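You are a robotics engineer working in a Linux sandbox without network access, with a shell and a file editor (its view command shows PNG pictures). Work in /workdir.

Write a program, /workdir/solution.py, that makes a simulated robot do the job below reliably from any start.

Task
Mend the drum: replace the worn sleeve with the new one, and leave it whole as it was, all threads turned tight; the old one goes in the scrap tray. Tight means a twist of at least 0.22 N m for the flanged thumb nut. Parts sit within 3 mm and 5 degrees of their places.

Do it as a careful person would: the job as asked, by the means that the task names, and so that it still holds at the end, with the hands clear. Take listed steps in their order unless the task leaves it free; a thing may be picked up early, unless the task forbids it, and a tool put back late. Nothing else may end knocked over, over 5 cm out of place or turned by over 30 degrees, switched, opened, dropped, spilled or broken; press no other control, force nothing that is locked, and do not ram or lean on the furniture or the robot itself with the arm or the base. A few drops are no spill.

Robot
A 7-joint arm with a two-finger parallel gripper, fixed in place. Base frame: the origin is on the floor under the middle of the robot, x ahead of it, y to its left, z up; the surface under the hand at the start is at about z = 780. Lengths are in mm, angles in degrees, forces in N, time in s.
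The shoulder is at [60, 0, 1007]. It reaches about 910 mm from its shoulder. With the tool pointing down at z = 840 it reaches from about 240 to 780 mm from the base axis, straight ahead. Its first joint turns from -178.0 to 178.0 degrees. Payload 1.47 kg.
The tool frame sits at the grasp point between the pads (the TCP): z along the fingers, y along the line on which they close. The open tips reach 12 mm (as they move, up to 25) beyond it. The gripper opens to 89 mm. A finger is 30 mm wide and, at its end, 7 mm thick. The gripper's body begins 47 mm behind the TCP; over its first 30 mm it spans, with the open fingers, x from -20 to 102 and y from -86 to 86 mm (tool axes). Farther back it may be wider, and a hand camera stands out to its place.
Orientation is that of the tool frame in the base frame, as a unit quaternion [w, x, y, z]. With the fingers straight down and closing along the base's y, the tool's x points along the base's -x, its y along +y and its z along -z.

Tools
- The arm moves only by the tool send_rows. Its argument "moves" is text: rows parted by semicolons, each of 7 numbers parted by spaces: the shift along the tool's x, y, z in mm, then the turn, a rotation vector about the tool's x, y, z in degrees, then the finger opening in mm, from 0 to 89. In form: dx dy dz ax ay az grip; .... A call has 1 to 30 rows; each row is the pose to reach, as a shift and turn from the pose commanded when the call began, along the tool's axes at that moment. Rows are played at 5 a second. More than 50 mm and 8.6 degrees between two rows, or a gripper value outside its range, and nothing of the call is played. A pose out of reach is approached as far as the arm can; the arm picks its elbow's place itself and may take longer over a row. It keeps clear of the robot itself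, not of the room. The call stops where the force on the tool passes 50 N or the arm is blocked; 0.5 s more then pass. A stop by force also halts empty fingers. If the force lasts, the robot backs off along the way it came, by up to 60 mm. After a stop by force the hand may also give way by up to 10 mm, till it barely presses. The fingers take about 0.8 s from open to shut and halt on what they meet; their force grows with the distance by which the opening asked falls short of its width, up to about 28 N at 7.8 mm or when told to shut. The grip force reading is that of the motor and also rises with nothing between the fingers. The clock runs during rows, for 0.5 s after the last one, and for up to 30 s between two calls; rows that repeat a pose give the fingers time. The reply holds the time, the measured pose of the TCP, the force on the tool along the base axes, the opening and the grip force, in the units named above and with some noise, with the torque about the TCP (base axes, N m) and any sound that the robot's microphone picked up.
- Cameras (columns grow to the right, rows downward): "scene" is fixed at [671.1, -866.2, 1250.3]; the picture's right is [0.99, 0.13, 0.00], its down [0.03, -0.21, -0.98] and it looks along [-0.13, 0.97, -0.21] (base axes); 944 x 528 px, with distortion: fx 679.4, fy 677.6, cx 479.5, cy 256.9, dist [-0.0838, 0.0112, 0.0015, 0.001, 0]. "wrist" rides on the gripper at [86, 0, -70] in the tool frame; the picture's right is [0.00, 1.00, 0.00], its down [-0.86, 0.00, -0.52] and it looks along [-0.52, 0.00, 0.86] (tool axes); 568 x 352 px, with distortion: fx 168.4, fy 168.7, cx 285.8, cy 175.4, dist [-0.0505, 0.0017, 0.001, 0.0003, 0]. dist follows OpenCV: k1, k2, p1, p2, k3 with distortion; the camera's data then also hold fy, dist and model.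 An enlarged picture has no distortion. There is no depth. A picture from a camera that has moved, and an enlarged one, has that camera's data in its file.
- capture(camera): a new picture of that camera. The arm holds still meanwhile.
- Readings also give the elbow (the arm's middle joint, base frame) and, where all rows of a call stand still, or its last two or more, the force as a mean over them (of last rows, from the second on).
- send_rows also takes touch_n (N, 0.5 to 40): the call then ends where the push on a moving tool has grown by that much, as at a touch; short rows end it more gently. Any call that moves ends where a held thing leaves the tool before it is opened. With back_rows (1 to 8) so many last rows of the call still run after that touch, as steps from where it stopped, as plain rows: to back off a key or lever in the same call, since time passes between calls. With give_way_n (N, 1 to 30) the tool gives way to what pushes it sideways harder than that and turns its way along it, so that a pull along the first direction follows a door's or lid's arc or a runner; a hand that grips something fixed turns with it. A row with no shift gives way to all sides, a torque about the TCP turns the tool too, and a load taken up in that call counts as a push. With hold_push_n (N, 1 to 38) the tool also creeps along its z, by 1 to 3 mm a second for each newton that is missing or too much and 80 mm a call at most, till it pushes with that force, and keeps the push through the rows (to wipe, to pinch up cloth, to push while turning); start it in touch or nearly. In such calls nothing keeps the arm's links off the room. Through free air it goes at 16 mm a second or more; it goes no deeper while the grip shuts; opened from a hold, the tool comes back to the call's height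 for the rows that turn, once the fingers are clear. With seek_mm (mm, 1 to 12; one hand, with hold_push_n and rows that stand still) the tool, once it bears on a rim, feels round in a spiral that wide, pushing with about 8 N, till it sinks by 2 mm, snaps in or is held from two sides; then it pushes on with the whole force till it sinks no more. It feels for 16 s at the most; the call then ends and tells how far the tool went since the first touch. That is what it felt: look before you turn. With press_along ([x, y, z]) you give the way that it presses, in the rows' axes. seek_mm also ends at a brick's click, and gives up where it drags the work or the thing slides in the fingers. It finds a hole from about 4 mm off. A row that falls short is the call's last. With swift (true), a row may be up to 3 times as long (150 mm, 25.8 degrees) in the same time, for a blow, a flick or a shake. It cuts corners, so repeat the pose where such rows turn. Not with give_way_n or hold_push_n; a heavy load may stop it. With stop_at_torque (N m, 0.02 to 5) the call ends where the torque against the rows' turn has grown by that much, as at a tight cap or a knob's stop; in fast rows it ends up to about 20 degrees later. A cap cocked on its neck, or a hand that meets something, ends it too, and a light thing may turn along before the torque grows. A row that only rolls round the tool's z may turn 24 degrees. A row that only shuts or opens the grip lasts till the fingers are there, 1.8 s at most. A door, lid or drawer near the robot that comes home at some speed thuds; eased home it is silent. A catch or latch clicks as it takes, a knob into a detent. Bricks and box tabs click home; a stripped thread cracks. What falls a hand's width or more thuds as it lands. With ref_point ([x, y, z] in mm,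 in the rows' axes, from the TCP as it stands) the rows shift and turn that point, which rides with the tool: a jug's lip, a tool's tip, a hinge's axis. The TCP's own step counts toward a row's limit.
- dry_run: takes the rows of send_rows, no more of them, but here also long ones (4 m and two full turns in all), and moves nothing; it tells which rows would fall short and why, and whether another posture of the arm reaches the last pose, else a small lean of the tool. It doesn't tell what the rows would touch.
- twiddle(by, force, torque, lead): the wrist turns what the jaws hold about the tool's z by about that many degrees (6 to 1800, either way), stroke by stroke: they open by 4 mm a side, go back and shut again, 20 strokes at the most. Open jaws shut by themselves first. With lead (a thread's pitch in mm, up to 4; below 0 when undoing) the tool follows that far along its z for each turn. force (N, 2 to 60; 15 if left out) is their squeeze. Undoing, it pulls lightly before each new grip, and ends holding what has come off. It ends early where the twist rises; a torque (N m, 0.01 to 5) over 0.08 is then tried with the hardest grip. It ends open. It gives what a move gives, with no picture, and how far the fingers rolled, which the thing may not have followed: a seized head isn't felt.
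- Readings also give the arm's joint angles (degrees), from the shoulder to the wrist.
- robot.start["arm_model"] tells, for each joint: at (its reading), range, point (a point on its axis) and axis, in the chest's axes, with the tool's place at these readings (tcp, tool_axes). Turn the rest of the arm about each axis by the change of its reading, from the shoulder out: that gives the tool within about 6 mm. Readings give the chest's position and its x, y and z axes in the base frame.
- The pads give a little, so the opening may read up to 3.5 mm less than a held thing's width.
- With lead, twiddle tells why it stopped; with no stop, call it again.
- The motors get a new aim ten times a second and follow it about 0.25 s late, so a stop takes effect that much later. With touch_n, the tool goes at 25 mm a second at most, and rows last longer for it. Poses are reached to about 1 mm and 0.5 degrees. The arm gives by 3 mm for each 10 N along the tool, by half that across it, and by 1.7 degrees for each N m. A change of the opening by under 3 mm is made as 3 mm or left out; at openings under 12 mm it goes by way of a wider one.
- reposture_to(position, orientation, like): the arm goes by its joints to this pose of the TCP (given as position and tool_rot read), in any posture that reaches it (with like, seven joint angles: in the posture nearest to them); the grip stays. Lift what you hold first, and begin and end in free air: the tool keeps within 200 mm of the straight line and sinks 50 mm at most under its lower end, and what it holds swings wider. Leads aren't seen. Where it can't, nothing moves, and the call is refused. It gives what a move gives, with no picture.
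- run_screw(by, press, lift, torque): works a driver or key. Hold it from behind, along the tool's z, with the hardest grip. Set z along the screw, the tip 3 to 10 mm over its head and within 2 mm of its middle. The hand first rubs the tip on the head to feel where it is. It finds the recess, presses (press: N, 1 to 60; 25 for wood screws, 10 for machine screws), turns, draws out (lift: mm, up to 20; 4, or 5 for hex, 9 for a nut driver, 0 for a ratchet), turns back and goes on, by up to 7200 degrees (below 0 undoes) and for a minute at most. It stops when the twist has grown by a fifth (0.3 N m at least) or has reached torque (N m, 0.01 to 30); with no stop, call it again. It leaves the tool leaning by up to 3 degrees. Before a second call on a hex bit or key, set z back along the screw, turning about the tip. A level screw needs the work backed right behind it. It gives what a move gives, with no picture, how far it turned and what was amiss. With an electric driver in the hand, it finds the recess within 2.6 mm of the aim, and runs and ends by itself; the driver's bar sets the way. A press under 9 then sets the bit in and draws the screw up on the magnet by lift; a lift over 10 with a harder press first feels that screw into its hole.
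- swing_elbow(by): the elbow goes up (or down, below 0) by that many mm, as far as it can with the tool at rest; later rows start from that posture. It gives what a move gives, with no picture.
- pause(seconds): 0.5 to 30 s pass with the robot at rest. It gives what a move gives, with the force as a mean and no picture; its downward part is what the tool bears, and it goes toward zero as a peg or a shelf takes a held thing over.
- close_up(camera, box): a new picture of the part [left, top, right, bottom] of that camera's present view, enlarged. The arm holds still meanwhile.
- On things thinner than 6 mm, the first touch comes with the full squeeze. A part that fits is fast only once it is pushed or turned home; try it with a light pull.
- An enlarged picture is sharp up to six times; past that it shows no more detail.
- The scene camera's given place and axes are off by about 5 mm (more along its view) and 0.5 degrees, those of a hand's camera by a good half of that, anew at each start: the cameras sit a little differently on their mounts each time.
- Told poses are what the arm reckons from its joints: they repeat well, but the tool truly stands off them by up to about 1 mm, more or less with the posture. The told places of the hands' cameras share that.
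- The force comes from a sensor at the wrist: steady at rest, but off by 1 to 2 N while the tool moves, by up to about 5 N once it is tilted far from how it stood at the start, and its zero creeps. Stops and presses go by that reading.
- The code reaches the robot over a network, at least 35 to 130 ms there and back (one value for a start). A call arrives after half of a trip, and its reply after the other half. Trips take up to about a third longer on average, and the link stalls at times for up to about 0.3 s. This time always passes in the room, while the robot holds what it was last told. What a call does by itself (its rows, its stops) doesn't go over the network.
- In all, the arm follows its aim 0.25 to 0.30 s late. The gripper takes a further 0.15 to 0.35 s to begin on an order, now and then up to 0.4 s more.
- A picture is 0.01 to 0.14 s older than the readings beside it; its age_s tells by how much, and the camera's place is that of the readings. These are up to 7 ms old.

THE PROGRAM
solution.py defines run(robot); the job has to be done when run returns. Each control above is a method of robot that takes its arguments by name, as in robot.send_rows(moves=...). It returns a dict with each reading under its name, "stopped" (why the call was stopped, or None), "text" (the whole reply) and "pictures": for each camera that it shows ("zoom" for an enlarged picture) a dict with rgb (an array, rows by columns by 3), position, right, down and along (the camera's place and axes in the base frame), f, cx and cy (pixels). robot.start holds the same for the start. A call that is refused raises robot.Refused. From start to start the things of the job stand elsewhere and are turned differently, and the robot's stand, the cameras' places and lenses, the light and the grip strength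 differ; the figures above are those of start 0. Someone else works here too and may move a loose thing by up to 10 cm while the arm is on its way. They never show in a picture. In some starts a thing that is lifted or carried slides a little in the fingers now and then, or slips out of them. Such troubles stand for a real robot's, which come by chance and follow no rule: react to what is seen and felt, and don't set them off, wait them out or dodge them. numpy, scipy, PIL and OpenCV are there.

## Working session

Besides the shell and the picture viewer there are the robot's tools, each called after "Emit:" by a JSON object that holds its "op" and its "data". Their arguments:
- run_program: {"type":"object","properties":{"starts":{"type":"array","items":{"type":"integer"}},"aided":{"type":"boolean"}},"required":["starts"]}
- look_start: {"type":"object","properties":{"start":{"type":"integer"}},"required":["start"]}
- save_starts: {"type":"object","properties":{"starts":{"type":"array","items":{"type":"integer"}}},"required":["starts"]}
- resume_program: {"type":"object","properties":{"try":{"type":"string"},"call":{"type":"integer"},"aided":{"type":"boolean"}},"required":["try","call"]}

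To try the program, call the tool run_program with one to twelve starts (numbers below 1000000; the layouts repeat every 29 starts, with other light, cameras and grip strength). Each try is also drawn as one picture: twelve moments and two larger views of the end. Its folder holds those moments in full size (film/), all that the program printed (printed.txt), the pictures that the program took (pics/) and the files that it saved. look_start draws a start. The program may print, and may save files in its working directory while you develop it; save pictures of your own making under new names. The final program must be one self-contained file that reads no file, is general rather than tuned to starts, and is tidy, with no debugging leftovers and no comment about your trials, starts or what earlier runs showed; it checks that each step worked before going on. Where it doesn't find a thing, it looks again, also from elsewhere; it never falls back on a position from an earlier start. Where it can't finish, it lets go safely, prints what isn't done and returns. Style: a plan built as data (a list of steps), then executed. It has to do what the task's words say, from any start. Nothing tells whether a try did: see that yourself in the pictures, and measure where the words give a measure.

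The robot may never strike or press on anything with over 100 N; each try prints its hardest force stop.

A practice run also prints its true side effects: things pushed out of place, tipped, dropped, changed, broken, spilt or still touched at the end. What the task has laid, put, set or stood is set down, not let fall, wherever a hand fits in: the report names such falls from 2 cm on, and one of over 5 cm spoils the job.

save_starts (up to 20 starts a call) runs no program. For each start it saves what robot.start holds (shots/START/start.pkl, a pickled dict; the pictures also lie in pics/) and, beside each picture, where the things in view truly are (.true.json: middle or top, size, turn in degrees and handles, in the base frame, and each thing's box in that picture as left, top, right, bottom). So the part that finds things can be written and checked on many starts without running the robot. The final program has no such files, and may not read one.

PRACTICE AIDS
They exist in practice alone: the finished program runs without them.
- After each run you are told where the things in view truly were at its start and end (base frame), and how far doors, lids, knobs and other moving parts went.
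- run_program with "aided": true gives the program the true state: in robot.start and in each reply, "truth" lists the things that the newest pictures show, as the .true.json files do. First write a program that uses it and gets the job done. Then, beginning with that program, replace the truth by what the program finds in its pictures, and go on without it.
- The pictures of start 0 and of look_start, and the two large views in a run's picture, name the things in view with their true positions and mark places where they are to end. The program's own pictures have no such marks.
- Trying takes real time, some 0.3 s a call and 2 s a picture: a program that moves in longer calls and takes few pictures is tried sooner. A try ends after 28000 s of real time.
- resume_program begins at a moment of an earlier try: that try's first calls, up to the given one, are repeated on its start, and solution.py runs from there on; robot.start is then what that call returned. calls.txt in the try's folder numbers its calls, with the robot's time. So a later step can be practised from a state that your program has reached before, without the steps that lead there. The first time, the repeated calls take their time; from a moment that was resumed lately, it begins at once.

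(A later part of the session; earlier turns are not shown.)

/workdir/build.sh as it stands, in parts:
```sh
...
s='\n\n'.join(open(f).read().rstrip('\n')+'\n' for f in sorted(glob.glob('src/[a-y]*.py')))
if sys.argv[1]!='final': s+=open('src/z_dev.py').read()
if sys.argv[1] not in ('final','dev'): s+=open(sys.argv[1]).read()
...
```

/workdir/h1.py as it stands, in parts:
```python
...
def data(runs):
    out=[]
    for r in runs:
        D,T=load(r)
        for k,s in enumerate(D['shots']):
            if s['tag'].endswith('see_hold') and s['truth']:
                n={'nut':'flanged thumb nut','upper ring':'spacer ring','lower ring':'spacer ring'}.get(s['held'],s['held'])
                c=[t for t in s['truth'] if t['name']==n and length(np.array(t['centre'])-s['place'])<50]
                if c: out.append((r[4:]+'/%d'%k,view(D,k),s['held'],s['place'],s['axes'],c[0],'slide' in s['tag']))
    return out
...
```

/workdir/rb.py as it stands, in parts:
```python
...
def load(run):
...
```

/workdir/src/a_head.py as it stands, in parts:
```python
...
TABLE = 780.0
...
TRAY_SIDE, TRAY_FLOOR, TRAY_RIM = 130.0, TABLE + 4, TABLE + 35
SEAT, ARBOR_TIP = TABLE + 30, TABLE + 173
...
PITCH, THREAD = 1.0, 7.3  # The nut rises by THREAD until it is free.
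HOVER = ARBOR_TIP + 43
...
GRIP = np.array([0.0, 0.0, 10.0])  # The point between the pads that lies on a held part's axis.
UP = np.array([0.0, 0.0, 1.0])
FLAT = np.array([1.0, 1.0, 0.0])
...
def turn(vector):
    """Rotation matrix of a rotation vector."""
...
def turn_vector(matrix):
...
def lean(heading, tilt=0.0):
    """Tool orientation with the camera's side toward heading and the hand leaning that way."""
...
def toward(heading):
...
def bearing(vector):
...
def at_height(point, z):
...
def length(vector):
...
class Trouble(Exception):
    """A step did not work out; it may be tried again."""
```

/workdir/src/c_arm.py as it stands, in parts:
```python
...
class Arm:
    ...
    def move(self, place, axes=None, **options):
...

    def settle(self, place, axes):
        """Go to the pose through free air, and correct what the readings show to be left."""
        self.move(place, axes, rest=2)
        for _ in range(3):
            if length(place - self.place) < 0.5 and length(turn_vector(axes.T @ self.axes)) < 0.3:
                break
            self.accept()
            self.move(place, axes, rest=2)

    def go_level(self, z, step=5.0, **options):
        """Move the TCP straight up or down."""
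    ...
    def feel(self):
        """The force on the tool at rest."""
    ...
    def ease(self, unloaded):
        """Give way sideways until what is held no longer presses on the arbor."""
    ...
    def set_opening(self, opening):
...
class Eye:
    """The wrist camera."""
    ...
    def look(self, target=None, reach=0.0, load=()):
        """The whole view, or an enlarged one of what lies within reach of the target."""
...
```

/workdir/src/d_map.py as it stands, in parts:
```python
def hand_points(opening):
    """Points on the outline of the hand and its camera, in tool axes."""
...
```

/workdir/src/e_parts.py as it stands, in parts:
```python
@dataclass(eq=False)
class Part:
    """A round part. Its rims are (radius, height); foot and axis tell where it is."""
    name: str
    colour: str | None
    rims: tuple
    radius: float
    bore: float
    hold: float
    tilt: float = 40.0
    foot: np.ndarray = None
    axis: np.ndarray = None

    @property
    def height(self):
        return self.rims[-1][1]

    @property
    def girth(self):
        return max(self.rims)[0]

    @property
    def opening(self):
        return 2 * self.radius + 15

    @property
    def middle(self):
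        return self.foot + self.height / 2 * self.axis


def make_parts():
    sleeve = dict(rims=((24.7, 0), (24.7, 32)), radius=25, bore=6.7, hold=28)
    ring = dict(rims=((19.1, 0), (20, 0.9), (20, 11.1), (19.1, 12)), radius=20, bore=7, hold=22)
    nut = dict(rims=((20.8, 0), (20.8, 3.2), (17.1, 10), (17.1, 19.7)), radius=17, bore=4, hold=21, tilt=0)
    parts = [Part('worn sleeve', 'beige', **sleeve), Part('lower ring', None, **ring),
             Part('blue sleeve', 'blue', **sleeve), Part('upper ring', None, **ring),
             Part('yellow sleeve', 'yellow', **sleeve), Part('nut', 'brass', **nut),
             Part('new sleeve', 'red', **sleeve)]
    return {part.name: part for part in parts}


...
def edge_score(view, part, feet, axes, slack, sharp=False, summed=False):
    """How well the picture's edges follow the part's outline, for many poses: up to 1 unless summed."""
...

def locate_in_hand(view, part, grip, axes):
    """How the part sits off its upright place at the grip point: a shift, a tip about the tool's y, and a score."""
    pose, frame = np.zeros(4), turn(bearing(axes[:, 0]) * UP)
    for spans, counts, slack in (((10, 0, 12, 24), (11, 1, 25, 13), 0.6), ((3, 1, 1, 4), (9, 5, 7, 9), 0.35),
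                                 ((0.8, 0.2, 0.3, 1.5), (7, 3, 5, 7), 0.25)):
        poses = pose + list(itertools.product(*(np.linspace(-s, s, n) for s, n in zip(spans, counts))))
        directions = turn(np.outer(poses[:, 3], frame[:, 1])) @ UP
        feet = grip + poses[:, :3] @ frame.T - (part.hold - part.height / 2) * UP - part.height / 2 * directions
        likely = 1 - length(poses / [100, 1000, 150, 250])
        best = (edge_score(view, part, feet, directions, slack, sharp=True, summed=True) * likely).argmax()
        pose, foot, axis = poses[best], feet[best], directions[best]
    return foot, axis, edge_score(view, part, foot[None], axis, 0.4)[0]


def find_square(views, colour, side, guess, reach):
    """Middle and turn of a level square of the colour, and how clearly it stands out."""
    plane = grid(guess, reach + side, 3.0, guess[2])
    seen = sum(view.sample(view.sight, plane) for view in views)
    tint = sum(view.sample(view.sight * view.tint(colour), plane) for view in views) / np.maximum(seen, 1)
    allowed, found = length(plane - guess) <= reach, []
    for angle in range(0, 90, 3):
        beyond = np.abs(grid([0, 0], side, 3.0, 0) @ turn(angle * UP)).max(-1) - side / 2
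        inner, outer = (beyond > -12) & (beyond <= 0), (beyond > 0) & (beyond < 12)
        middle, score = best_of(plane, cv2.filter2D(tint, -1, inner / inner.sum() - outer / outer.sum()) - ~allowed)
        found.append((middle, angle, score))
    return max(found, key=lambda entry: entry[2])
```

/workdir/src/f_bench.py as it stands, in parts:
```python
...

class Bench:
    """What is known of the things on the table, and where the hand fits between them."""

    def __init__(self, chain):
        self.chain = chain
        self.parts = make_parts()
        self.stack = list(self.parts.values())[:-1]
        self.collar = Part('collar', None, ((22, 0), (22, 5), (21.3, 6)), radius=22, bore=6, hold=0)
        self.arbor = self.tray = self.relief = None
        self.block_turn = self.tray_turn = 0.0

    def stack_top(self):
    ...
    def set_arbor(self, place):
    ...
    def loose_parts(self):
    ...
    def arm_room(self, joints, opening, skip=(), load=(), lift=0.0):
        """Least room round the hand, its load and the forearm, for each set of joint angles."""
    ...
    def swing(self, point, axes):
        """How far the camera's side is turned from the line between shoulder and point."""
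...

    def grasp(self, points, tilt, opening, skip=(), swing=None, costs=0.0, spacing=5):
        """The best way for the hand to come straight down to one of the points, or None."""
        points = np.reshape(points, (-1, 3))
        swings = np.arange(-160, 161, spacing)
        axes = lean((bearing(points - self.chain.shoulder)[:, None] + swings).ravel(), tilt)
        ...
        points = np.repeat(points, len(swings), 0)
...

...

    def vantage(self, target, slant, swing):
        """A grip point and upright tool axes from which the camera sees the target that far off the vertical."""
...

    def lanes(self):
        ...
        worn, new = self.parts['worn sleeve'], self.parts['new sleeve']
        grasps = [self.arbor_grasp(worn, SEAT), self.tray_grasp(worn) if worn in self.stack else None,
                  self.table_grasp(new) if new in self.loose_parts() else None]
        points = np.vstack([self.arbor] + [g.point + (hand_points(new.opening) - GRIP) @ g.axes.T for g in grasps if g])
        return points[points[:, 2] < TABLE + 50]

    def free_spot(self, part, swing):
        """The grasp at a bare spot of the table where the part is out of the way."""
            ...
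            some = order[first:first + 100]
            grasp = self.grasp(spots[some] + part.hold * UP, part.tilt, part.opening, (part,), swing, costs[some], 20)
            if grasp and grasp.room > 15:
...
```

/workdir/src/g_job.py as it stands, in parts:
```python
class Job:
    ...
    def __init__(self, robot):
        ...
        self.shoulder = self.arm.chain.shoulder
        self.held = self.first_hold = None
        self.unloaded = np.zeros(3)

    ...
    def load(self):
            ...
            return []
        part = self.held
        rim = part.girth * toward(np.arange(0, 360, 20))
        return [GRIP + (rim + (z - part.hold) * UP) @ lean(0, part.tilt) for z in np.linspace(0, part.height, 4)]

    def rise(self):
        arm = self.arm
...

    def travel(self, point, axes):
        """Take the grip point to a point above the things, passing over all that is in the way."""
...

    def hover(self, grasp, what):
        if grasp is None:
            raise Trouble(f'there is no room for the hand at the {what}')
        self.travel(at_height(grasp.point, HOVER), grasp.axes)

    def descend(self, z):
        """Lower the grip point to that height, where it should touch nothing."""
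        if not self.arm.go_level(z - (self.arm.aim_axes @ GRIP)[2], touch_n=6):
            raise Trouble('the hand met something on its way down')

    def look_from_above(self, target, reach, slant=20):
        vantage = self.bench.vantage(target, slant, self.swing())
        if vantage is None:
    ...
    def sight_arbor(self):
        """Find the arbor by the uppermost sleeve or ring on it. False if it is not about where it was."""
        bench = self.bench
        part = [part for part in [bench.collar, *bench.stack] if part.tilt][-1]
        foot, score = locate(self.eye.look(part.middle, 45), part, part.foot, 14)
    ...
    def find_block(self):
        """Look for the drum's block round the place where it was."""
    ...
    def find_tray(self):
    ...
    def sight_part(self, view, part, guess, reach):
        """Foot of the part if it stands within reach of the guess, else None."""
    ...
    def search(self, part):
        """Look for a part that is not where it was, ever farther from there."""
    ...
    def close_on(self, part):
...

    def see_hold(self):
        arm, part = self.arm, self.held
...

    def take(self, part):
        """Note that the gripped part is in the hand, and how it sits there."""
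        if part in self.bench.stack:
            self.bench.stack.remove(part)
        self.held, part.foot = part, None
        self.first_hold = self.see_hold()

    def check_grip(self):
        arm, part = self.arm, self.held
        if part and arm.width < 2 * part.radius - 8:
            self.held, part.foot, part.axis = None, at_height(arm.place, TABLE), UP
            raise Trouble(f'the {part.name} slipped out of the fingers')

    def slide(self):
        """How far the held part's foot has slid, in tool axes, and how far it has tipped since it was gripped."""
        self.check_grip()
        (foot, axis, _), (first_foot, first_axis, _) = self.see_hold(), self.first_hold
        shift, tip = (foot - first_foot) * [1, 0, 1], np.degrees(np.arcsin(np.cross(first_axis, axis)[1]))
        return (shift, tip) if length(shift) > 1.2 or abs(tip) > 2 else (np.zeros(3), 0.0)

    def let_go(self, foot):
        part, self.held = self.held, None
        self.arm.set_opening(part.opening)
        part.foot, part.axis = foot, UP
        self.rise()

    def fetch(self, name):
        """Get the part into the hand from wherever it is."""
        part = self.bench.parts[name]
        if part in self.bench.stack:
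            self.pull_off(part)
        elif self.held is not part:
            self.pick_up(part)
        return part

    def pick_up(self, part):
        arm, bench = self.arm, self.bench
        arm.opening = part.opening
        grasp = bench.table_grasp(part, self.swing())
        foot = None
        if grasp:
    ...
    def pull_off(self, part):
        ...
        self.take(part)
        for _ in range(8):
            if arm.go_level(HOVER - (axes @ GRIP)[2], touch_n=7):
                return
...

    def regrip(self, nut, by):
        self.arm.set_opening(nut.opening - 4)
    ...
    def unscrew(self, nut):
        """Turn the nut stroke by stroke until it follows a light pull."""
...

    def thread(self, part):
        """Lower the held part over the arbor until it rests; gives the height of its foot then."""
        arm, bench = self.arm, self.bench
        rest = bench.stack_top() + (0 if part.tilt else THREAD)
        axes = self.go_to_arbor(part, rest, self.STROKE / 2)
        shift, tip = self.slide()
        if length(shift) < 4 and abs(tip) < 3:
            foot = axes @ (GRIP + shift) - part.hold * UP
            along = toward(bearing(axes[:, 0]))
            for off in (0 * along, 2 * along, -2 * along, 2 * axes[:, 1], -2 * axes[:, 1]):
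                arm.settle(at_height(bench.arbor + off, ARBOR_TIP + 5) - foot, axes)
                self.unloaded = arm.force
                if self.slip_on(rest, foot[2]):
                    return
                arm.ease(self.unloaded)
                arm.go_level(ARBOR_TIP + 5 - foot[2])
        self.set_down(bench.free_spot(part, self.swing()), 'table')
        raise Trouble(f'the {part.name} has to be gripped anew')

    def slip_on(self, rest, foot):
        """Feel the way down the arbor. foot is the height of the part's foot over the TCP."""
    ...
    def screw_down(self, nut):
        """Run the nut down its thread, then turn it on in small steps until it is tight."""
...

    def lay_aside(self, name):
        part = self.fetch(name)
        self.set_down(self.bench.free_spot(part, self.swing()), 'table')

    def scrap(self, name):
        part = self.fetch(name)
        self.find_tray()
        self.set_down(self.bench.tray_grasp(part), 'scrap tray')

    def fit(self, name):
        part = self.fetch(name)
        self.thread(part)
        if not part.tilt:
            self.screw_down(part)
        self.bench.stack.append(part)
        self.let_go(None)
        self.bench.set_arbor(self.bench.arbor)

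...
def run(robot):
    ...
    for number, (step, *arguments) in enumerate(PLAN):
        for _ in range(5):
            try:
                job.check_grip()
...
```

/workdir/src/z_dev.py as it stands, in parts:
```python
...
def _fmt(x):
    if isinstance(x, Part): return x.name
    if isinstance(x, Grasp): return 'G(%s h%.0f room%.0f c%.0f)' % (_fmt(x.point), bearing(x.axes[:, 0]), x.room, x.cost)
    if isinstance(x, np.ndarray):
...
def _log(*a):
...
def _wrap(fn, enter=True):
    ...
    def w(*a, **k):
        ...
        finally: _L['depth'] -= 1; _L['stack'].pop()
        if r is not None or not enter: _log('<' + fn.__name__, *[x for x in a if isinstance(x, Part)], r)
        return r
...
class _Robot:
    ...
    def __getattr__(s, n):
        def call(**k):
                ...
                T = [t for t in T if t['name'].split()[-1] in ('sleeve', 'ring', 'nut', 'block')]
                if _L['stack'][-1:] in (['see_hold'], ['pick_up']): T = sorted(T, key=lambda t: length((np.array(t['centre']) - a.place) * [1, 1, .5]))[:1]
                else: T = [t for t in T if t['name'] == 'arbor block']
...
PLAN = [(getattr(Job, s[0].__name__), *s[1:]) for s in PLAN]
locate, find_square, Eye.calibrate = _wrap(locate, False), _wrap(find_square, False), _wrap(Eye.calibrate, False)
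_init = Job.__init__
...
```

```bash
cd /workdir && python3 - <<'E'
import re
def edit(f,*pairs):
    s=open(f).read()
    for a,b in pairs:
        if isinstance(a,tuple):
            i=s.index(a[0]); j=s.index(a[1],i) if a[1] else len(s); s=s[:i]+b+s[j:]
        else:
            assert s.count(a)==1,(f,a,s.count(a)); s=s.replace(a,b)
    open(f,'w').write(s)
import inspect
open('ed.py','w').write('''def edit(f,*pairs):
    s=open(f).read()
    for a,b in pairs:
        if isinstance(a,tuple):
            i=s.index(a[0]); j=s.index(a[1],i) if a[1] else len(s); s=s[:i]+b+s[j:]
        else:
            assert s.count(a)==1,(f,a,s.count(a)); s=s.replace(a,b)
    open(f,'w').write(s)
''')
edit('src/e_parts.py',
('@dataclass(eq=False)\nclass Part','''@dataclass(frozen=True)
class Hold:
    """A grip on an upright part: the hand's lean, and how far the grip point is over the foot and off the axis."""
    tilt: float
    level: float
    aside: float = 0.0

    def offset(self, heading):
        return self.level * UP + self.aside * toward(heading)


@dataclass(eq=False)
class Part'''),
('    hold: float\n    tilt: float = 40.0\n','    hold: Hold = None\n'),
('hold=28','hold=Hold(40, 28)'),('hold=22','hold=Hold(40, 22)'),('hold=21, tilt=0','hold=Hold(0, 21)'),
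(('def locate_in_hand','def find_square'),'''def locate_in_hand(view, part, foot, heading):
    """Foot of a held part that should be upright at that foot, and how far it has tipped toward the heading."""
    pose, frame, middle = np.zeros(4), turn(heading * UP), foot + part.height / 2 * UP
    for spans, counts, slack in (((10, 0, 12, 24), (11, 1, 25, 13), 0.6), ((3, 1, 1, 4), (9, 5, 7, 9), 0.35),
                                 ((0.8, 0.2, 0.3, 1.5), (7, 3, 5, 7), 0.25)):
        poses = pose + list(itertools.product(*(np.linspace(-s, s, n) for s, n in zip(spans, counts))))
        axes = turn(np.outer(poses[:, 3], frame[:, 1])) @ UP
        feet = middle + poses[:, :3] @ frame.T - part.height / 2 * axes
        likely = 1 - length(poses / [100, 1000, 150, 250])
        best = (edge_score(view, part, feet, axes, slack, sharp=True, summed=True) * likely).argmax()
        pose = poses[best]
    return feet[best], pose[3], edge_score(view, part, feet[[best]], axes[best], 0.4)[0]


'''))
edit('src/f_bench.py',
(('@dataclass\nclass Grasp','class Bench'),'''@dataclass
class Grasp:
    """The tool's axes for a hold on a part at that foot, and the room that is left round the hand."""
    foot: np.ndarray
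    hold: Hold
    axes: np.ndarray
    room: float = 0.0
    cost: float = 0.0

    def place(self, foot):
        """Where the TCP is when the part stands at that foot."""
        return foot + self.hold.offset(bearing(self.axes[:, 0])) - self.axes @ GRIP


'''),
(', bore=6, hold=0)',', bore=6)'),
(('    def grasp(','    def vantage'),'''    def grasp(self, part, feet, hold, swing=None, costs=0.0, spacing=5, skip=()):
        """The best way for the hand to come straight down on the part at one of the feet, or None."""
        feet = np.reshape(feet, (-1, 3))
        swings = np.arange(-160, 161, spacing)
        headings = (bearing(feet - self.chain.shoulder)[:, None] + swings).ravel()
        detour = 0 * swings if swing is None else np.abs(swings - swing) / 35
        costs = ((costs + np.zeros(len(feet)))[:, None] + detour).ravel()
        feet = np.repeat(feet, len(swings), 0)
        points, axes = feet + hold.offset(headings), lean(headings, hold.tilt)
        joints, strain = self.strain(points, axes)
        costs += strain + self.strain(at_height(points, HOVER), axes)[1]
        fit = np.flatnonzero(np.isfinite(costs))
        if not len(fit):
            return None
        room = self.arm_room(joints[fit], part.opening, (part, *skip))
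        costs = costs[fit] + 600 / np.clip(room, 0.1, 50)
        best = costs.argmin()
        return Grasp(feet[fit[best]], hold, axes[fit[best]], room[best], costs[best]) if room[best] > 3 else None

    def arbor_grasp(self, part, level, hold):
        return self.grasp(part, at_height(self.arbor, level), hold, skip=['drum'])

    def tray_grasp(self, part, hold):
        return self.grasp(part, at_height(self.tray, TRAY_FLOOR), hold)

    def table_grasp(self, part, swing=None):
        """The grasp for a loose part: with its proper hold, or with another one where room is short."""
        best = self.grasp(part, part.foot, part.hold, swing)
        if best and best.room > 10:
            return best
        for tilt, aside, depth in itertools.product((40, 25, 10, 0, -15, -30), (0, -8, 8), (part.height / 2 + 4, 7)):
            tips = turn([0, -abs(tilt), 0])[2] @ [14, 0, 13]
            grasp = self.grasp(part, part.foot, Hold(tilt, part.height - depth + tips, aside), swing,
                               15 + (100 + 8 * abs(tilt)) / depth)
            if grasp and (best is None or grasp.cost < best.cost):
                best = grasp
        return best

'''),
(('        grasps = [self.arbor_grasp(worn','        return points[points'),'''        grasps = [self.arbor_grasp(worn, SEAT, worn.hold), worn in self.stack and self.tray_grasp(worn, worn.hold),
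                  new in self.loose_parts() and self.grasp(new, new.foot, new.hold)]
        points = np.vstack([self.arbor] + [g.place(g.foot) + hand_points(new.opening) @ g.axes.T for g in grasps if g])
'''),
('def free_spot(self, part, swing)','def free_spot(self, part, hold, swing)'),
('self.grasp(spots[some] + part.hold * UP, part.tilt, part.opening, (part,), swing, costs[some], 20)','self.grasp(part, spots[some], hold, swing, costs[some], 20)'))
edit('src/c_arm.py',('def settle(self, place, axes):','def settle(self, place, axes, slack=0.5):'),('< 0.5 and length(turn_vector(axes.T @ self.axes)) < 0.3','< slack and length(turn_vector(axes.T @ self.axes)) < 0.6 * slack'))
edit('src/g_job.py',
('self.held = self.first_hold = None','self.held = self.hold = None'),
(('        part = self.held\n        rim','    def rise'),'''        rim = self.held.girth * toward(np.arange(0, 360, 20)) - self.hold.offset(0)
        return [GRIP + (rim + z * UP) @ lean(0, self.hold.tilt) for z in np.linspace(0, self.held.height, 4)]

'''),
(('    def hover(','    def look_from_above'),'''    def hover(self, grasp, what):
        if grasp is None:
            raise Trouble(f'there is no room for the hand at the {what}')
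        self.travel(at_height(grasp.place(grasp.foot) + grasp.axes @ GRIP, HOVER), grasp.axes)

    def descend(self, z):
        """Lower the TCP to that height, where it should touch nothing."""
        if not self.arm.go_level(z, touch_n=6):
            self.check_grip()
            raise Trouble('the hand met something on its way down')

'''),
("if part.tilt][-1]","if part.name != 'nut'][-1]"),
(('    def see_hold','    def regrip'),'''    def take(self, part):
        """Note that the gripped part is in the hand, and how it sits there."""
        if part in self.bench.stack:
            self.bench.stack.remove(part)
        self.held = part
        self.note_hold(part.foot, 0)
        part.foot = None

    def note_hold(self, foot, tip):
        arm = self.arm
        upright = turn(bearing(arm.axes[:, 0]) * UP) @ turn([0, tip, 0])
        aside, _, level = (arm.place + arm.axes @ GRIP - foot) @ upright
        self.hold = Hold(np.degrees(np.arcsin(-arm.axes[2, 0])) - tip, level, aside)

    def check_grip(self):
        arm, part = self.arm, self.held
        if part and arm.width < 2 * part.radius - 8:
            self.held, part.foot, part.axis = None, at_height(arm.place, TABLE), UP
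            raise Trouble(f'the {part.name} slipped out of the fingers')

    def has_slid(self):
        """Look at the held part, and note its new hold if it has slid or tipped in the fingers."""
        self.check_grip()
        arm, part, heading = self.arm, self.held, bearing(self.arm.axes[:, 0])
        expected = arm.place + arm.axes @ GRIP - self.hold.offset(heading)
        foot, tip, score = locate_in_hand(self.eye.look(expected + part.height / 2 * UP, 38), part, expected, heading)
        slid = score > 0.5 and (length((foot - expected) * FLAT) > 3 or abs(foot - expected)[2] > 2 or abs(tip) > 2)
        if slid:
            self.note_hold(foot, tip)
        return slid

    def let_go(self, foot):
        part, self.held = self.held, None
        self.arm.set_opening(part.opening)
        part.foot, part.axis = foot, UP
        self.rise()

    def fetch(self, name):
        """Get the part into the hand from wherever it is."""
        part = self.bench.parts[name]
        if part in self.bench.stack:
            self.pull_off(part)
        elif self.held is not part:
            self.pick_up(part)
        return part

    def pick_up(self, part):
        arm, bench = self.arm, self.bench
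        arm.opening = part.opening
        for _ in range(5):
            grasp = bench.table_grasp(part, self.swing())
            foot = None
            if grasp:
                self.hover(grasp, part.name)
                self.descend(grasp.place(part.foot)[2] + 75)
                arm.feel()
                foot = self.sight_part(self.eye.look(part.middle, 45), part, part.foot, 20)
            if foot is None:
                self.search(part)
                continue
            moved, part.foot = length(foot - part.foot), foot
            if moved < max(grasp.room / 3, 2):
                break
        else:
            raise Trouble(f'the hand does not get at the {part.name}')
        place = grasp.place(foot)
        arm.move(at_height(place, arm.aim[2]))
        self.descend(place[2] + part.height + 3)
        arm.settle(at_height(place, arm.aim[2]), grasp.axes, 1.5)
        self.descend(place[2])
        arm.settle(place, grasp.axes, 0.8)
        self.close_on(part)
        self.take(part)
        self.rise()

    def set_down(self, choose, what):
        """Stand the held part where choose() tells."""
        arm, part = self.arm, self.held
        for _ in range(3):
            grasp = choose()
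            self.hover(grasp, what)
            if not self.has_slid():
                break
        level = grasp.place(grasp.foot)[2]
        self.descend(level + 12)
        if arm.go_level(level - 7, 1.5, touch_n=3):
            raise Trouble(f'the {part.name} found no ground at the {what}')
        self.check_grip()
        self.let_go(grasp.foot)

    def put_aside(self):
        self.set_down(lambda: self.bench.free_spot(self.held, self.hold, self.swing()), 'table')

    # At the arbor

    def go_to_arbor(self, part, level, swing):
        """Hover over the arbor, having seen that it is there and how the held part sits."""
        bench = self.bench
        for _ in range(5):
            before, hold = bench.arbor, self.hold if self.held else part.hold
            if not suits_arbor(part, hold, level):
                self.put_aside()
                raise Trouble(f'the {part.name} has to be gripped anew')
            if part.hold.tilt:
                grasp = bench.arbor_grasp(part, level, hold)
            else:
                grasp = Grasp(before, hold, lean(bearing(before - self.shoulder) + swing))
            self.hover(grasp, 'drum')
            if not self.sight_arbor():
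                self.find_block()
            elif length(bench.arbor - before) < 5 and not (self.held and self.has_slid()):
                return grasp
        raise Trouble('the arbor is not to be made out')

    def pull_off(self, part):
        arm, bench = self.arm, self.bench
        arm.opening = part.opening
        grasp = self.go_to_arbor(part, part.foot[2], -self.STROKE / 2)
        place, level = grasp.place(part.foot), arm.aim[2]
        arm.settle(at_height(place, level), grasp.axes, 1.5)
        self.descend(place[2])
        arm.settle(place, grasp.axes, 0.8)
        self.unloaded = arm.force
        self.close_on(part)
        arm.ease(self.unloaded)
        if not part.hold.tilt:
            self.unscrew(part)
            part.foot = part.foot + (arm.place - place) * UP
        self.take(part)
        for _ in range(8):
            if arm.go_level(level, touch_n=7):
                return
            self.check_grip()
            arm.ease(self.unloaded)
        bench.stack.append(part)
        self.let_go(None)
        bench.set_arbor(bench.arbor)
        raise Trouble(f'the {part.name} sticks on the arbor')

'''),
(('    def thread(','    def slip_on'),'''    def thread(self, part):
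        """Lower the held part over the arbor until it rests."""
        arm, bench = self.arm, self.bench
        rest = bench.stack_top() + (0 if part.hold.tilt else THREAD)
        grasp = self.go_to_arbor(part, rest, self.STROKE / 2)
        foot = -grasp.place(np.zeros(3))
        along, across = toward(bearing(grasp.axes[:, 0])), grasp.axes[:, 1]
        for off in (0 * along, 2 * along, -2 * along, 2 * across, -2 * across):
            arm.settle(at_height(bench.arbor + off, ARBOR_TIP + 5) - foot, grasp.axes)
            self.unloaded = arm.force
            if self.slip_on(rest, foot[2]):
                return
            arm.ease(self.unloaded)
            arm.go_level(ARBOR_TIP + 5 - foot[2])
        self.put_aside()
        raise Trouble(f'the {part.name} has to be gripped anew')

'''),
(('    def lay_aside','        self.bench.stack.append(part)\n        self.let_go(None)\n        self.bench.set'),'''    def lay_aside(self, name):
        self.fetch(name)
        self.put_aside()

    def scrap(self, name):
        part = self.fetch(name)
        self.find_tray()
        self.set_down(lambda: self.bench.tray_grasp(part, self.hold), 'scrap tray')

    def fit(self, name):
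        part = self.fetch(name)
        self.thread(part)
        if not part.hold.tilt:
            self.screw_down(part)
'''),
('for _ in range(5):\n            try','for _ in range(8):\n            try'))
edit('src/f_bench.py',('@dataclass\nclass Grasp','''def suits_arbor(part, hold, level):
    """Whether the part can be brought down the arbor to that level with that hold."""
    if not part.hold.tilt:
        return abs(hold.tilt) < 2.5 and abs(hold.aside) < 1.5 and hold.level < part.hold.level + 5
    hand = (hand_points(2 * part.radius) - GRIP) @ lean(0, hold.tilt).T + hold.offset(0)
    return hand[:, 2].min() > -3 and length(hand[hand[:, 2] < ARBOR_TIP + 5 - level] * FLAT).min() > 9


@dataclass
class Grasp'''))
edit('src/z_dev.py',("_fmt(x.point), bearing(x.axes[:, 0]), x.room, x.cost)","_fmt(x.foot) + _fmt(x.hold), bearing(x.axes[:, 0]), x.room, x.cost)\n    if isinstance(x, Hold): return 'H%.1f/%.1f/%.1f' % (x.tilt, x.level, x.aside)"),
("['see_hold']","['has_slid']"),("locate, find_square, Eye.calibrate = ","locate_in_hand = _wrap(locate_in_hand, False)\nlocate, find_square, Eye.calibrate = "),
("        if r is not None or not enter:","        if fn.__name__ == 'note_hold': _log(a[0].hold)\n        if r is not None or not enter:"))
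E
sed -i "s/endswith('see_hold')/endswith(('see_hold','has_slid'))/; s/'slide' in s/'slid' in s/" h1.py
cat > t1.py <<'E'
from rb import *
D,T=load('010_start11'); B=bench(D,T); N=B.parts['new sleeve']
for p in B.stack: p.foot=None
B.stack=[]; t=time.time(); g=B.table_grasp(N); print(g.hold,g.room,g.cost,B.swing(g.foot,g.axes),time.time()-t)
g=B.free_spot(N,g.hold,0); print(g.foot,g.room)
P=B.parts
for n,l in (('new sleeve',810),('lower ring',842)):
  print([ (t,suits_arbor(P[n],Hold(t,P[n].hold.level-1,-1),l)) for t in (34,36,38,40,45,50)])
E
python3 t1.py; ./build.sh dev
```

```text
Hold(tilt=-15, level=np.float64(28.18050237319318), aside=8) 17.627699683294257 60.03733957236741 -15.0 0.9005489349365234
[780.68 -73.46 780.  ] 46.20531706598308
[(34, np.False_), (36, np.False_), (38, np.True_), (40, np.True_), (45, np.True_), (50, np.True_)]
[(34, np.True_), (36, np.True_), (38, np.True_), (40, np.True_), (45, np.True_), (50, np.False_)]
1331 solution.py
```

Emit:
{"op": "run_program", "data": {"starts": [0,1,2,3,4,5,6,8,9,10,11,12], "aided": true}}

```text
start 0: the program ran to its end; ended at 870 s after 463 calls; force stops 0; side effects: none; picture: runs/011_start0/film.png
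truly, at the start (base frame, mm): arbor block middle [596.0, 297.0, 867.0], turned -47.0 degrees; new sleeve middle [718.0, 167.0, 796.0], turned -43.0 degrees; spacer ring middle [596.0, 297.0, 848.0], turned -47.0 degrees; blue sleeve middle [596.0, 297.0, 870.0], turned -47.0 degrees; spacer ring middle [596.0, 297.0, 892.0], turned -47.0 degrees; yellow sleeve middle [596.0, 297.0, 914.0], turned -47.0 degrees; flanged thumb nut middle [596.0, 297.0, 940.0], turned -47.0 degrees; worn sleeve middle [596.0, 297.0, 826.0], turned -47.0 degrees; scrap top [452.0, 398.0, 784.0], turned -63.0 degrees
truly, at the end (base frame, mm): arbor block middle [596.0, 297.0, 867.0], turned -47.0 degrees; new sleeve middle [597.0, 297.0, 826.0], turned -174.0 degrees; spacer ring middle [597.0, 297.0, 848.0], turned -47.0 degrees; blue sleeve middle [597.0, 296.0, 870.0], turned -133.0 degrees; spacer ring middle [596.0, 297.0, 892.0], turned -40.0 degrees; yellow sleeve middle [597.0, 297.0, 914.0], turned -57.0 degrees; flanged thumb nut middle [596.0, 297.0, 940.0], turned -90.0 degrees; worn sleeve middle [453.0, 396.0, 800.0], turned -16.0 degrees; scrap top [452.0, 398.0, 784.0], turned -63.0 degrees; wooden holder middle [509.0, 141.0, 859.0], turned -45.0 degrees; scrap tray middle [452.0, 398.0, 797.0], turned -63.0 degrees; leaflet middle [768.0, 391.0, 913.0], turned -43.0 degrees
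2 ['633 the hand met something on its way down', '711 the fingers did not get the nut']

start 1: the program did not end by itself; ended at 39 s after 45 calls; force stops 0; side effects: none; picture: runs/011_start1/film.png
truly, at the start (base frame, mm): arbor block middle [650.0, 129.0, 867.0], turned -102.0 degrees; new sleeve middle [674.0, 2.0, 796.0], turned -73.0 degrees; spacer ring middle [650.0, 129.0, 848.0], turned -102.0 degrees; blue sleeve middle [650.0, 129.0, 870.0], turned -102.0 degrees; spacer ring middle [650.0, 129.0, 892.0], turned -102.0 degrees; yellow sleeve middle [650.0, 129.0, 914.0], turned -102.0 degrees; flanged thumb nut middle [650.0, 129.0, 940.0], turned -102.0 degrees; worn sleeve middle [650.0, 129.0, 826.0], turned -102.0 degrees; scrap top [616.0, 321.0, 784.0], turned -87.0 degrees
truly, at the end (base frame, mm): arbor block middle [650.0, 129.0, 867.0], turned -102.0 degrees; new sleeve middle [674.0, 2.0, 796.0], turned -73.0 degrees; spacer ring middle [650.0, 129.0, 848.0], turned -102.0 degrees; blue sleeve middle [650.0, 129.0, 870.0], turned -102.0 degrees; spacer ring middle [650.0, 129.0, 892.0], turned -102.0 degrees; yellow sleeve middle [650.0, 129.0, 914.0], turned -102.0 degrees; flanged thumb nut middle [650.0, 129.0, 940.0], turned -102.0 degrees; worn sleeve middle [650.0, 129.0, 826.0], turned -102.0 degrees; scrap top [616.0, 321.0, 784.0], turned -87.0 degrees; wooden holder middle [595.0, -300.0, 859.0], turned 12.0 degrees; wooden holder middle [705.0, -313.0, 859.0], turned 5.0 degrees; wooden holder middle [510.0, 140.0, 859.0], turned -90.0 degrees; wooden holder middle [489.0, -316.0, 859.0], turned 7.0 degrees; leaflet middle [869.0, 111.0, 913.0], turned -89.0 degrees; wooden holder middle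 [613.0, -402.0, 859.0], turned -80.0 degrees; wooden holder middle [506.0, -418.0, 859.0], turned -84.0 degrees

start 2: the program ran to its end; ended at 935 s after 493 calls; force stops 0; side effects: none; picture: runs/011_start2/film.png
truly, at the start (base frame, mm): arbor block middle [448.0, -382.0, 867.0], turned -141.0 degrees; new sleeve middle [261.0, -532.0, 796.0], turned -129.0 degrees; spacer ring middle [448.0, -382.0, 848.0], turned -141.0 degrees; blue sleeve middle [448.0, -382.0, 870.0], turned -141.0 degrees; spacer ring middle [448.0, -382.0, 892.0], turned -141.0 degrees; yellow sleeve middle [448.0, -382.0, 914.0], turned -141.0 degrees; flanged thumb nut middle [448.0, -382.0, 940.0], turned -141.0 degrees; worn sleeve middle [448.0, -382.0, 826.0], turned -141.0 degrees; scrap top [565.0, -274.0, 784.0], turned -133.0 degrees
truly, at the end (base frame, mm): arbor block middle [447.0, -382.0, 867.0], turned -141.0 degrees; new sleeve middle [447.0, -382.0, 826.0], turned 85.0 degrees; spacer ring middle [448.0, -382.0, 848.0], turned -129.0 degrees; blue sleeve middle [448.0, -381.0, 870.0], turned -136.0 degrees; spacer ring middle [448.0, -382.0, 892.0], turned -134.0 degrees; yellow sleeve middle [448.0, -382.0, 914.0], turned 164.0 degrees; flanged thumb nut middle [447.0, -382.0, 940.0], turned 32.0 degrees; worn sleeve middle [561.0, -274.0, 800.0], turned -111.0 degrees; scrap top [565.0, -274.0, 784.0], turned -133.0 degrees; wooden holder middle [283.0, -297.0, 859.0], turned -135.0 degrees; leaflet middle [562.0, -534.0, 913.0], turned -135.0 degrees; scrap tray middle [565.0, -274.0, 797.0], turned -133.0 degrees

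start 3: the program ran to its end; ended at 879 s after 416 calls; force stops 0; side effects: none; picture: runs/011_start3/film.png
truly, at the start (base frame, mm): arbor block middle [527.0, 359.0, 867.0], turned -63.0 degrees; new sleeve middle [680.0, 207.0, 796.0], turned -43.0 degrees; spacer ring middle [527.0, 359.0, 848.0], turned -63.0 degrees; blue sleeve middle [527.0, 359.0, 870.0], turned -63.0 degrees; spacer ring middle [527.0, 359.0, 892.0], turned -63.0 degrees; yellow sleeve middle [527.0, 359.0, 914.0], turned -63.0 degrees; flanged thumb nut middle [527.0, 359.0, 940.0], turned -63.0 degrees; worn sleeve middle [527.0, 359.0, 826.0], turned -63.0 degrees; scrap top [343.0, 524.0, 784.0], turned -13.0 degrees; wooden holder middle [438.0, 212.0, 859.0], turned -45.0 degrees; scrap tray middle [343.0, 524.0, 797.0], turned -13.0 degrees
truly, at the end (base frame, mm): arbor block middle [527.0, 359.0, 867.0], turned -63.0 degrees; new sleeve middle [680.0, 207.0, 796.0], turned -43.0 degrees; spacer ring middle [527.0, 359.0, 848.0], turned -63.0 degrees; blue sleeve middle [527.0, 359.0, 870.0], turned -63.0 degrees; spacer ring middle [528.0, 359.0, 892.0], turned -66.0 degrees; yellow sleeve middle [582.0, 214.0, 796.0], turned -58.0 degrees; worn sleeve middle [527.0, 359.0, 826.0], turned -63.0 degrees; wooden holder middle [810.0, -39.0, 859.0], turned 57.0 degrees; wooden holder middle [746.0, -125.0, 859.0], turned 52.0 degrees; wooden holder middle [438.0, 212.0, 859.0], turned -45.0 degrees; wooden holder middle [897.0, 30.0, 859.0], turned 50.0 degrees; wooden holder middle [830.0, -185.0, 859.0], turned -39.0 degrees; wooden holder middle [895.0, -98.0, 859.0], turned -35.0 degrees; wooden holder middle [741.0, -252.0, 859.0],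 turned -41.0 degrees
Not done: the upper ring is nowhere to be seen
8 ['250 the upper ring slipped out of the fingers', '364 the hand does not get at the upper ring', '475 the hand does not get at the upper ring', '545 the upper ring is nowhere to be seen']

start 4: the program ran to its end; ended at 914 s after 480 calls; force stops 0; side effects: none; picture: runs/011_start4/film.png
truly, at the start (base frame, mm): arbor block middle [552.0, 19.0, 867.0], turned -61.0 degrees; new sleeve middle [665.0, -3.0, 796.0], turned -105.0 degrees; spacer ring middle [552.0, 19.0, 848.0], turned -61.0 degrees; blue sleeve middle [552.0, 19.0, 870.0], turned -61.0 degrees; spacer ring middle [552.0, 19.0, 892.0], turned -61.0 degrees; yellow sleeve middle [552.0, 19.0, 914.0], turned -61.0 degrees; flanged thumb nut middle [552.0, 19.0, 940.0], turned -61.0 degrees; worn sleeve middle [552.0, 19.0, 826.0], turned -61.0 degrees; scrap top [618.0, 397.0, 784.0], turned -98.0 degrees; wooden holder middle [510.0, 190.0, 859.0], turned -90.0 degrees
truly, at the end (base frame, mm): arbor block middle [552.0, 19.0, 867.0], turned -61.0 degrees; new sleeve middle [552.0, 20.0, 826.0], turned -119.0 degrees; spacer ring middle [552.0, 20.0, 848.0], turned -68.0 degrees; blue sleeve middle [552.0, 20.0, 870.0], turned -72.0 degrees; spacer ring middle [552.0, 19.0, 892.0], turned -72.0 degrees; yellow sleeve middle [553.0, 19.0, 914.0], turned -62.0 degrees; flanged thumb nut middle [552.0, 19.0, 940.0], turned 98.0 degrees; worn sleeve middle [618.0, 395.0, 800.0], turned -138.0 degrees; scrap top [618.0, 397.0, 784.0], turned -98.0 degrees; wooden holder middle [510.0, 190.0, 859.0], turned -90.0 degrees; wooden holder middle [489.0, -266.0, 859.0], turned 7.0 degrees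; wooden holder middle [595.0, -250.0, 859.0], turned 12.0 degrees; wooden holder middle [705.0, -263.0, 859.0], turned 5.0 degrees; wooden holder middle [396.0, -352.0, 859.0], turned -86.0 degrees
1 ['482 the new sleeve has to be gripped anew']

start 5: the program ran to its end; ended at 545 s after 272 calls; force stops 0; side effects: dr spacer0 is still touched; picture: runs/011_start5/film.png
truly, at the start (base frame, mm): arbor block middle [391.0, 548.0, 867.0], turned -3.0 degrees; new sleeve middle [479.0, 557.0, 796.0], turned -4.0 degrees; spacer ring middle [391.0, 548.0, 848.0], turned -3.0 degrees; blue sleeve middle [391.0, 548.0, 870.0], turned -3.0 degrees; spacer ring middle [391.0, 548.0, 892.0], turned -3.0 degrees; yellow sleeve middle [391.0, 548.0, 914.0], turned -3.0 degrees; flanged thumb nut middle [391.0, 548.0, 940.0], turned -3.0 degrees; worn sleeve middle [391.0, 548.0, 826.0], turned -3.0 degrees; scrap top [48.0, 519.0, 784.0], turned -8.0 degrees; scrap tray middle [48.0, 519.0, 797.0], turned -8.0 degrees; wooden holder middle [310.0, 410.0, 859.0], turned 0.0 degrees
truly, at the end (base frame, mm): arbor block middle [396.0, 556.0, 867.0], turned 2.0 degrees; new sleeve middle [481.0, 557.0, 796.0], turned -5.0 degrees; spacer ring middle [370.0, 506.0, 1139.0], turned -43.0 degrees; blue sleeve middle [620.0, 452.0, 796.0], turned 5.0 degrees; spacer ring middle [471.0, 378.0, 786.0], turned -164.0 degrees; yellow sleeve middle [245.0, 554.0, 796.0], turned 4.0 degrees; flanged thumb nut middle [521.0, 455.0, 790.0], turned -65.0 degrees; worn sleeve middle [396.0, 555.0, 826.0], turned 1.0 degrees; scrap top [48.0, 519.0, 784.0], turned -8.0 degrees; wooden holder middle [310.0, 410.0, 859.0], turned 0.0 degrees; leaflet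 middle [283.0, 765.0, 913.0], turned -2.0 degrees
Not done: the lower ring found no ground at the table
12 ['299 the fingers did not get the blue sleeve', '319 the fingers did not get the blue sleeve', '339 the fingers did not get the blue sleeve', '350 the hand met something on its way down']

start 6: the program ran to its end; ended at 415 s after 187 calls; force stops 0; side effects: dr worn is still touched; picture: runs/011_start6/film.png
truly, at the start (base frame, mm): arbor block middle [158.0, -653.0, 867.0], turned 170.0 degrees; new sleeve middle [27.0, -682.0, 796.0], turned -158.0 degrees; spacer ring middle [158.0, -653.0, 848.0], turned 170.0 degrees; blue sleeve middle [158.0, -653.0, 870.0], turned 170.0 degrees; spacer ring middle [158.0, -653.0, 892.0], turned 170.0 degrees; yellow sleeve middle [158.0, -653.0, 914.0], turned 170.0 degrees; flanged thumb nut middle [158.0, -653.0, 940.0], turned 170.0 degrees; worn sleeve middle [158.0, -653.0, 826.0], turned 170.0 degrees; scrap top [408.0, -633.0, 784.0], turned 159.0 degrees; wooden holder middle [190.0, -510.0, 859.0], turned 180.0 degrees
truly, at the end (base frame, mm): arbor block middle [158.0, -653.0, 867.0], turned 171.0 degrees; new sleeve middle [27.0, -682.0, 796.0], turned -158.0 degrees; spacer ring middle [389.0, -500.0, 786.0], turned 35.0 degrees; blue sleeve middle [-86.0, -522.0, 796.0], turned -64.0 degrees; yellow sleeve middle [64.0, -473.0, 796.0], turned 157.0 degrees; flanged thumb nut middle [14.0, -550.0, 790.0], turned 97.0 degrees; worn sleeve middle [146.0, -565.0, 1073.0], turned 170.0 degrees; scrap top [408.0, -633.0, 784.0], turned 159.0 degrees; wooden holder middle [190.0, -510.0, 859.0], turned 180.0 degrees; leaflet middle [240.0, -849.0, 913.0], turned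 179.0 degrees; scrap tray middle [408.0, -633.0, 797.0], turned 159.0 degrees
Not done: the scrap tray is not where it was
8 ['412 the scrap tray is not where it was', '412 the scrap tray is not where it was', '412 the scrap tray is not where it was', '412 the scrap tray is not where it was']

start 8: the program ran to its end; ended at 1089 s after 602 calls; force stops 0; side effects: none; picture: runs/011_start8/film.png
truly, at the start (base frame, mm): arbor block middle [546.0, 327.0, 867.0], turned -48.0 degrees; new sleeve middle [612.0, 251.0, 796.0], turned -36.0 degrees; spacer ring middle [546.0, 327.0, 848.0], turned -48.0 degrees; blue sleeve middle [546.0, 327.0, 870.0], turned -48.0 degrees; spacer ring middle [546.0, 327.0, 892.0], turned -48.0 degrees; yellow sleeve middle [546.0, 327.0, 914.0], turned -48.0 degrees; flanged thumb nut middle [546.0, 327.0, 940.0], turned -48.0 degrees; worn sleeve middle [546.0, 327.0, 826.0], turned -48.0 degrees; scrap top [307.0, 464.0, 784.0], turned -45.0 degrees; wooden holder middle [368.0, 283.0, 859.0], turned -45.0 degrees
truly, at the end (base frame, mm): arbor block middle [547.0, 327.0, 867.0], turned -48.0 degrees; new sleeve middle [625.0, 205.0, 796.0], turned 35.0 degrees; spacer ring middle [300.0, 630.0, 786.0], turned 3.0 degrees; blue sleeve middle [601.0, 130.0, 796.0], turned 160.0 degrees; spacer ring middle [502.0, 130.0, 786.0], turned 52.0 degrees; yellow sleeve middle [700.0, 180.0, 796.0], turned 151.0 degrees; flanged thumb nut middle [550.0, 185.0, 790.0], turned -90.0 degrees; wooden holder middle [368.0, 283.0, 859.0], turned -45.0 degrees; wooden holder middle [739.0, 32.0, 859.0], turned 57.0 degrees; wooden holder middle [675.0, -54.0, 859.0], turned 52.0 degrees; wooden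 holder middle [826.0, 101.0, 859.0], turned 50.0 degrees; leaflet middle [641.0, 503.0, 913.0], turned -45.0 degrees; wooden holder middle [824.0, -27.0, 859.0], turned -35.0 degrees; wooden holder middle [759.0, -114.0, 859.0], turned -39.0 degrees; wooden holder middle [670.0, -181.0, 859.0], turned -41.0 degrees
Not done: the new sleeve has to be gripped anew
8 ['508 the fingers did not get the new sleeve', '569 the new sleeve has to be gripped anew', '683 the new sleeve has to be gripped anew', '786 the new sleeve has to be gripped anew']

start 9: the program ran to its end; ended at 412 s after 193 calls; force stops 0; side effects: none; picture: runs/011_start9/film.png
truly, at the start (base frame, mm): arbor block middle [181.0, -596.0, 867.0], turned -146.0 degrees; new sleeve middle [110.0, -673.0, 796.0], turned -143.0 degrees; spacer ring middle [181.0, -596.0, 848.0], turned -146.0 degrees; blue sleeve middle [181.0, -596.0, 870.0], turned -146.0 degrees; spacer ring middle [181.0, -596.0, 892.0], turned -146.0 degrees; yellow sleeve middle [181.0, -596.0, 914.0], turned -146.0 degrees; flanged thumb nut middle [181.0, -596.0, 940.0], turned -146.0 degrees; worn sleeve middle [181.0, -596.0, 826.0], turned -146.0 degrees; scrap top [390.0, -375.0, 784.0], turned -102.0 degrees; wooden holder middle [142.0, -438.0, 859.0], turned -135.0 degrees; scrap tray middle [390.0, -375.0, 797.0], turned -102.0 degrees; leaflet middle [407.0, -671.0, 913.0], turned -134.0 degrees
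truly, at the end (base frame, mm): arbor block middle [181.0, -596.0, 867.0], turned -146.0 degrees; new sleeve middle [110.0, -673.0, 796.0], turned -143.0 degrees; spacer ring middle [181.0, -596.0, 848.0], turned -146.0 degrees; blue sleeve middle [181.0, -596.0, 870.0], turned -146.0 degrees; spacer ring middle [181.0, -596.0, 892.0], turned -146.0 degrees; yellow sleeve middle [87.0, -463.0, 796.0], turned 58.0 degrees; flanged thumb nut middle [11.0, -618.0, 790.0], turned -178.0 degrees; worn sleeve middle [181.0, -596.0, 826.0], turned -146.0 degrees; wooden holder middle [144.0, -437.0, 859.0], turned -139.0 degrees
Not done: the hand does not get at the yellow sleeve
8 ['188 the nut slipped out of the fingers', '252 the arm was stopped on its way: stopped in row 5: the held thing left ', '286 the hand does not get at the yellow sleeve', '311 the hand does not get at the yellow sleeve']

start 10: the program did not end by itself; ended at 45 s after 45 calls; force stops 0; side effects: none; picture: runs/011_start10/film.png
truly, at the start (base frame, mm): arbor block middle [633.0, -223.0, 867.0], turned -120.0 degrees; new sleeve middle [497.0, -402.0, 796.0], turned -120.0 degrees; spacer ring middle [633.0, -223.0, 848.0], turned -120.0 degrees; blue sleeve middle [633.0, -223.0, 870.0], turned -120.0 degrees; spacer ring middle [633.0, -223.0, 892.0], turned -120.0 degrees; yellow sleeve middle [633.0, -223.0, 914.0], turned -120.0 degrees; flanged thumb nut middle [633.0, -223.0, 940.0], turned -120.0 degrees; worn sleeve middle [633.0, -223.0, 826.0], turned -120.0 degrees; scrap top [806.0, -59.0, 784.0], turned -118.0 degrees; wooden holder middle [495.0, -155.0, 859.0], turned -135.0 degrees
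truly, at the end (base frame, mm): arbor block middle [633.0, -223.0, 867.0], turned -120.0 degrees; new sleeve middle [497.0, -402.0, 796.0], turned -120.0 degrees; spacer ring middle [633.0, -223.0, 848.0], turned -120.0 degrees; blue sleeve middle [633.0, -223.0, 870.0], turned -120.0 degrees; spacer ring middle [633.0, -223.0, 892.0], turned -120.0 degrees; yellow sleeve middle [633.0, -223.0, 914.0], turned -120.0 degrees; flanged thumb nut middle [633.0, -223.0, 940.0], turned -120.0 degrees; worn sleeve middle [633.0, -223.0, 826.0], turned -120.0 degrees; scrap top [806.0, -59.0, 784.0], turned -118.0 degrees; leaflet middle [732.0, -428.0, 913.0], turned -136.0 degrees; wooden holder middle [495.0, -155.0, 859.0], turned -135.0 degrees; wooden holder middle [244.0, -527.0, 859.0], turned -33.0 degrees; wooden holder middle [313.0, -614.0, 859.0], turned -40.0 degrees; wooden holder middle [158.0, -463.0, 859.0], turned -38.0 degrees

start 11: the program ran to its end; ended at 1465 s after 712 calls; force stops 0; side effects: none; picture: runs/011_start11/film.png
truly, at the start (base frame, mm): arbor block middle [700.0, 72.0, 867.0], turned 3.0 degrees; new sleeve middle [788.0, 95.0, 796.0], turned -7.0 degrees; spacer ring middle [700.0, 72.0, 848.0], turned 3.0 degrees; blue sleeve middle [700.0, 72.0, 870.0], turned 3.0 degrees; spacer ring middle [700.0, 72.0, 892.0], turned 3.0 degrees; yellow sleeve middle [700.0, 72.0, 914.0], turned 3.0 degrees; flanged thumb nut middle [700.0, 72.0, 940.0], turned 3.0 degrees; worn sleeve middle [700.0, 72.0, 826.0], turned 3.0 degrees; scrap top [391.0, -8.0, 784.0], turned -19.0 degrees; wooden holder middle [610.0, -90.0, 859.0], turned 0.0 degrees; scrap tray middle [391.0, -8.0, 797.0], turned -19.0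 degrees
truly, at the end (base frame, mm): arbor block middle [693.0, 71.0, 867.0], turned 11.0 degrees; new sleeve middle [693.0, 71.0, 826.0], turned 10.0 degrees; spacer ring middle [693.0, 71.0, 848.0], turned 6.0 degrees; blue sleeve middle [693.0, 71.0, 870.0], turned 23.0 degrees; spacer ring middle [693.0, 71.0, 892.0], turned 31.0 degrees; yellow sleeve middle [693.0, 71.0, 914.0], turned 5.0 degrees; flanged thumb nut middle [693.0, 71.0, 940.0], turned -133.0 degrees; worn sleeve middle [391.0, -10.0, 800.0], turned -119.0 degrees; wooden holder middle [610.0, -90.0, 859.0], turned 0.0 degrees; scrap tray middle [391.0, -8.0, 797.0], turned -19.0 degrees
Not done: the nut is nowhere to be seen
9 ['541 the new sleeve has to be gripped anew', '772 the fingers did not get the upper ring', '1116 the nut does not get tight', '1120 the arm was stopped on its way: stopped in row 6: the held thing left ']

start 12: the program ran to its end; ended at 967 s after 505 calls; force stops 0; side effects: none; picture: runs/011_start12/film.png
truly, at the start (base frame, mm): arbor block middle [350.0, 490.0, 867.0], turned -24.0 degrees; new sleeve middle [389.0, 530.0, 820.0], turned -49.0 degrees; spacer ring middle [350.0, 489.0, 848.0], turned -20.0 degrees; blue sleeve middle [350.0, 490.0, 870.0], turned -20.0 degrees; spacer ring middle [351.0, 490.0, 892.0], turned -20.0 degrees; yellow sleeve middle [351.0, 490.0, 914.0], turned -20.0 degrees; flanged thumb nut middle [350.0, 490.0, 940.0], turned -19.0 degrees; worn sleeve middle [350.0, 489.0, 826.0], turned -21.0 degrees; scrap top [107.0, 707.0, 784.0], turned -19.0 degrees; wooden holder middle [458.0, 31.0, 859.0], turned -41.0 degrees; wooden holder middle [463.0, 158.0, 859.0], turned 52.0 degrees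; wooden holder middle [547.0, 98.0, 859.0], turned -39.0 degrees; wooden holder middle [527.0, 244.0, 859.0], turned 57.0 degrees; wooden holder middle [542.0, -30.0, 859.0], turned 48.0 degrees; wooden holder middle [612.0, 185.0, 859.0], turned -35.0 degrees
truly, at the end (base frame, mm): arbor block middle [351.0, 490.0, 867.0], turned -24.0 degrees; new sleeve middle [351.0, 490.0, 826.0], turned -63.0 degrees; spacer ring middle [351.0, 490.0, 848.0], turned 1.0 degrees; blue sleeve middle [350.0, 490.0, 870.0], turned -26.0 degrees; spacer ring middle [350.0, 489.0, 892.0], turned -41.0 degrees; yellow sleeve middle [350.0, 489.0, 914.0], turned -21.0 degrees; flanged thumb nut middle [351.0, 490.0, 940.0], turned -121.0 degrees; worn sleeve middle [108.0, 707.0, 800.0], turned -27.0 degrees; scrap top [107.0, 707.0, 784.0], turned -19.0 degrees; wooden holder middle [155.0, 495.0, 859.0], turned -45.0 degrees; wooden holder middle [527.0, 244.0, 859.0], turned 57.0 degrees; wooden holder middle [463.0, 158.0, 859.0], turned 52.0 degrees; wooden holder middle [614.0, 313.0, 859.0], turned 50.0 degrees; leaflet middle [365.0, 789.0, 913.0], turned -48.0 degrees; wooden holder middle [612.0, 185.0, 859.0], turned -35.0 degrees
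1 ['266 the upper ring slipped out of the fingers']
```

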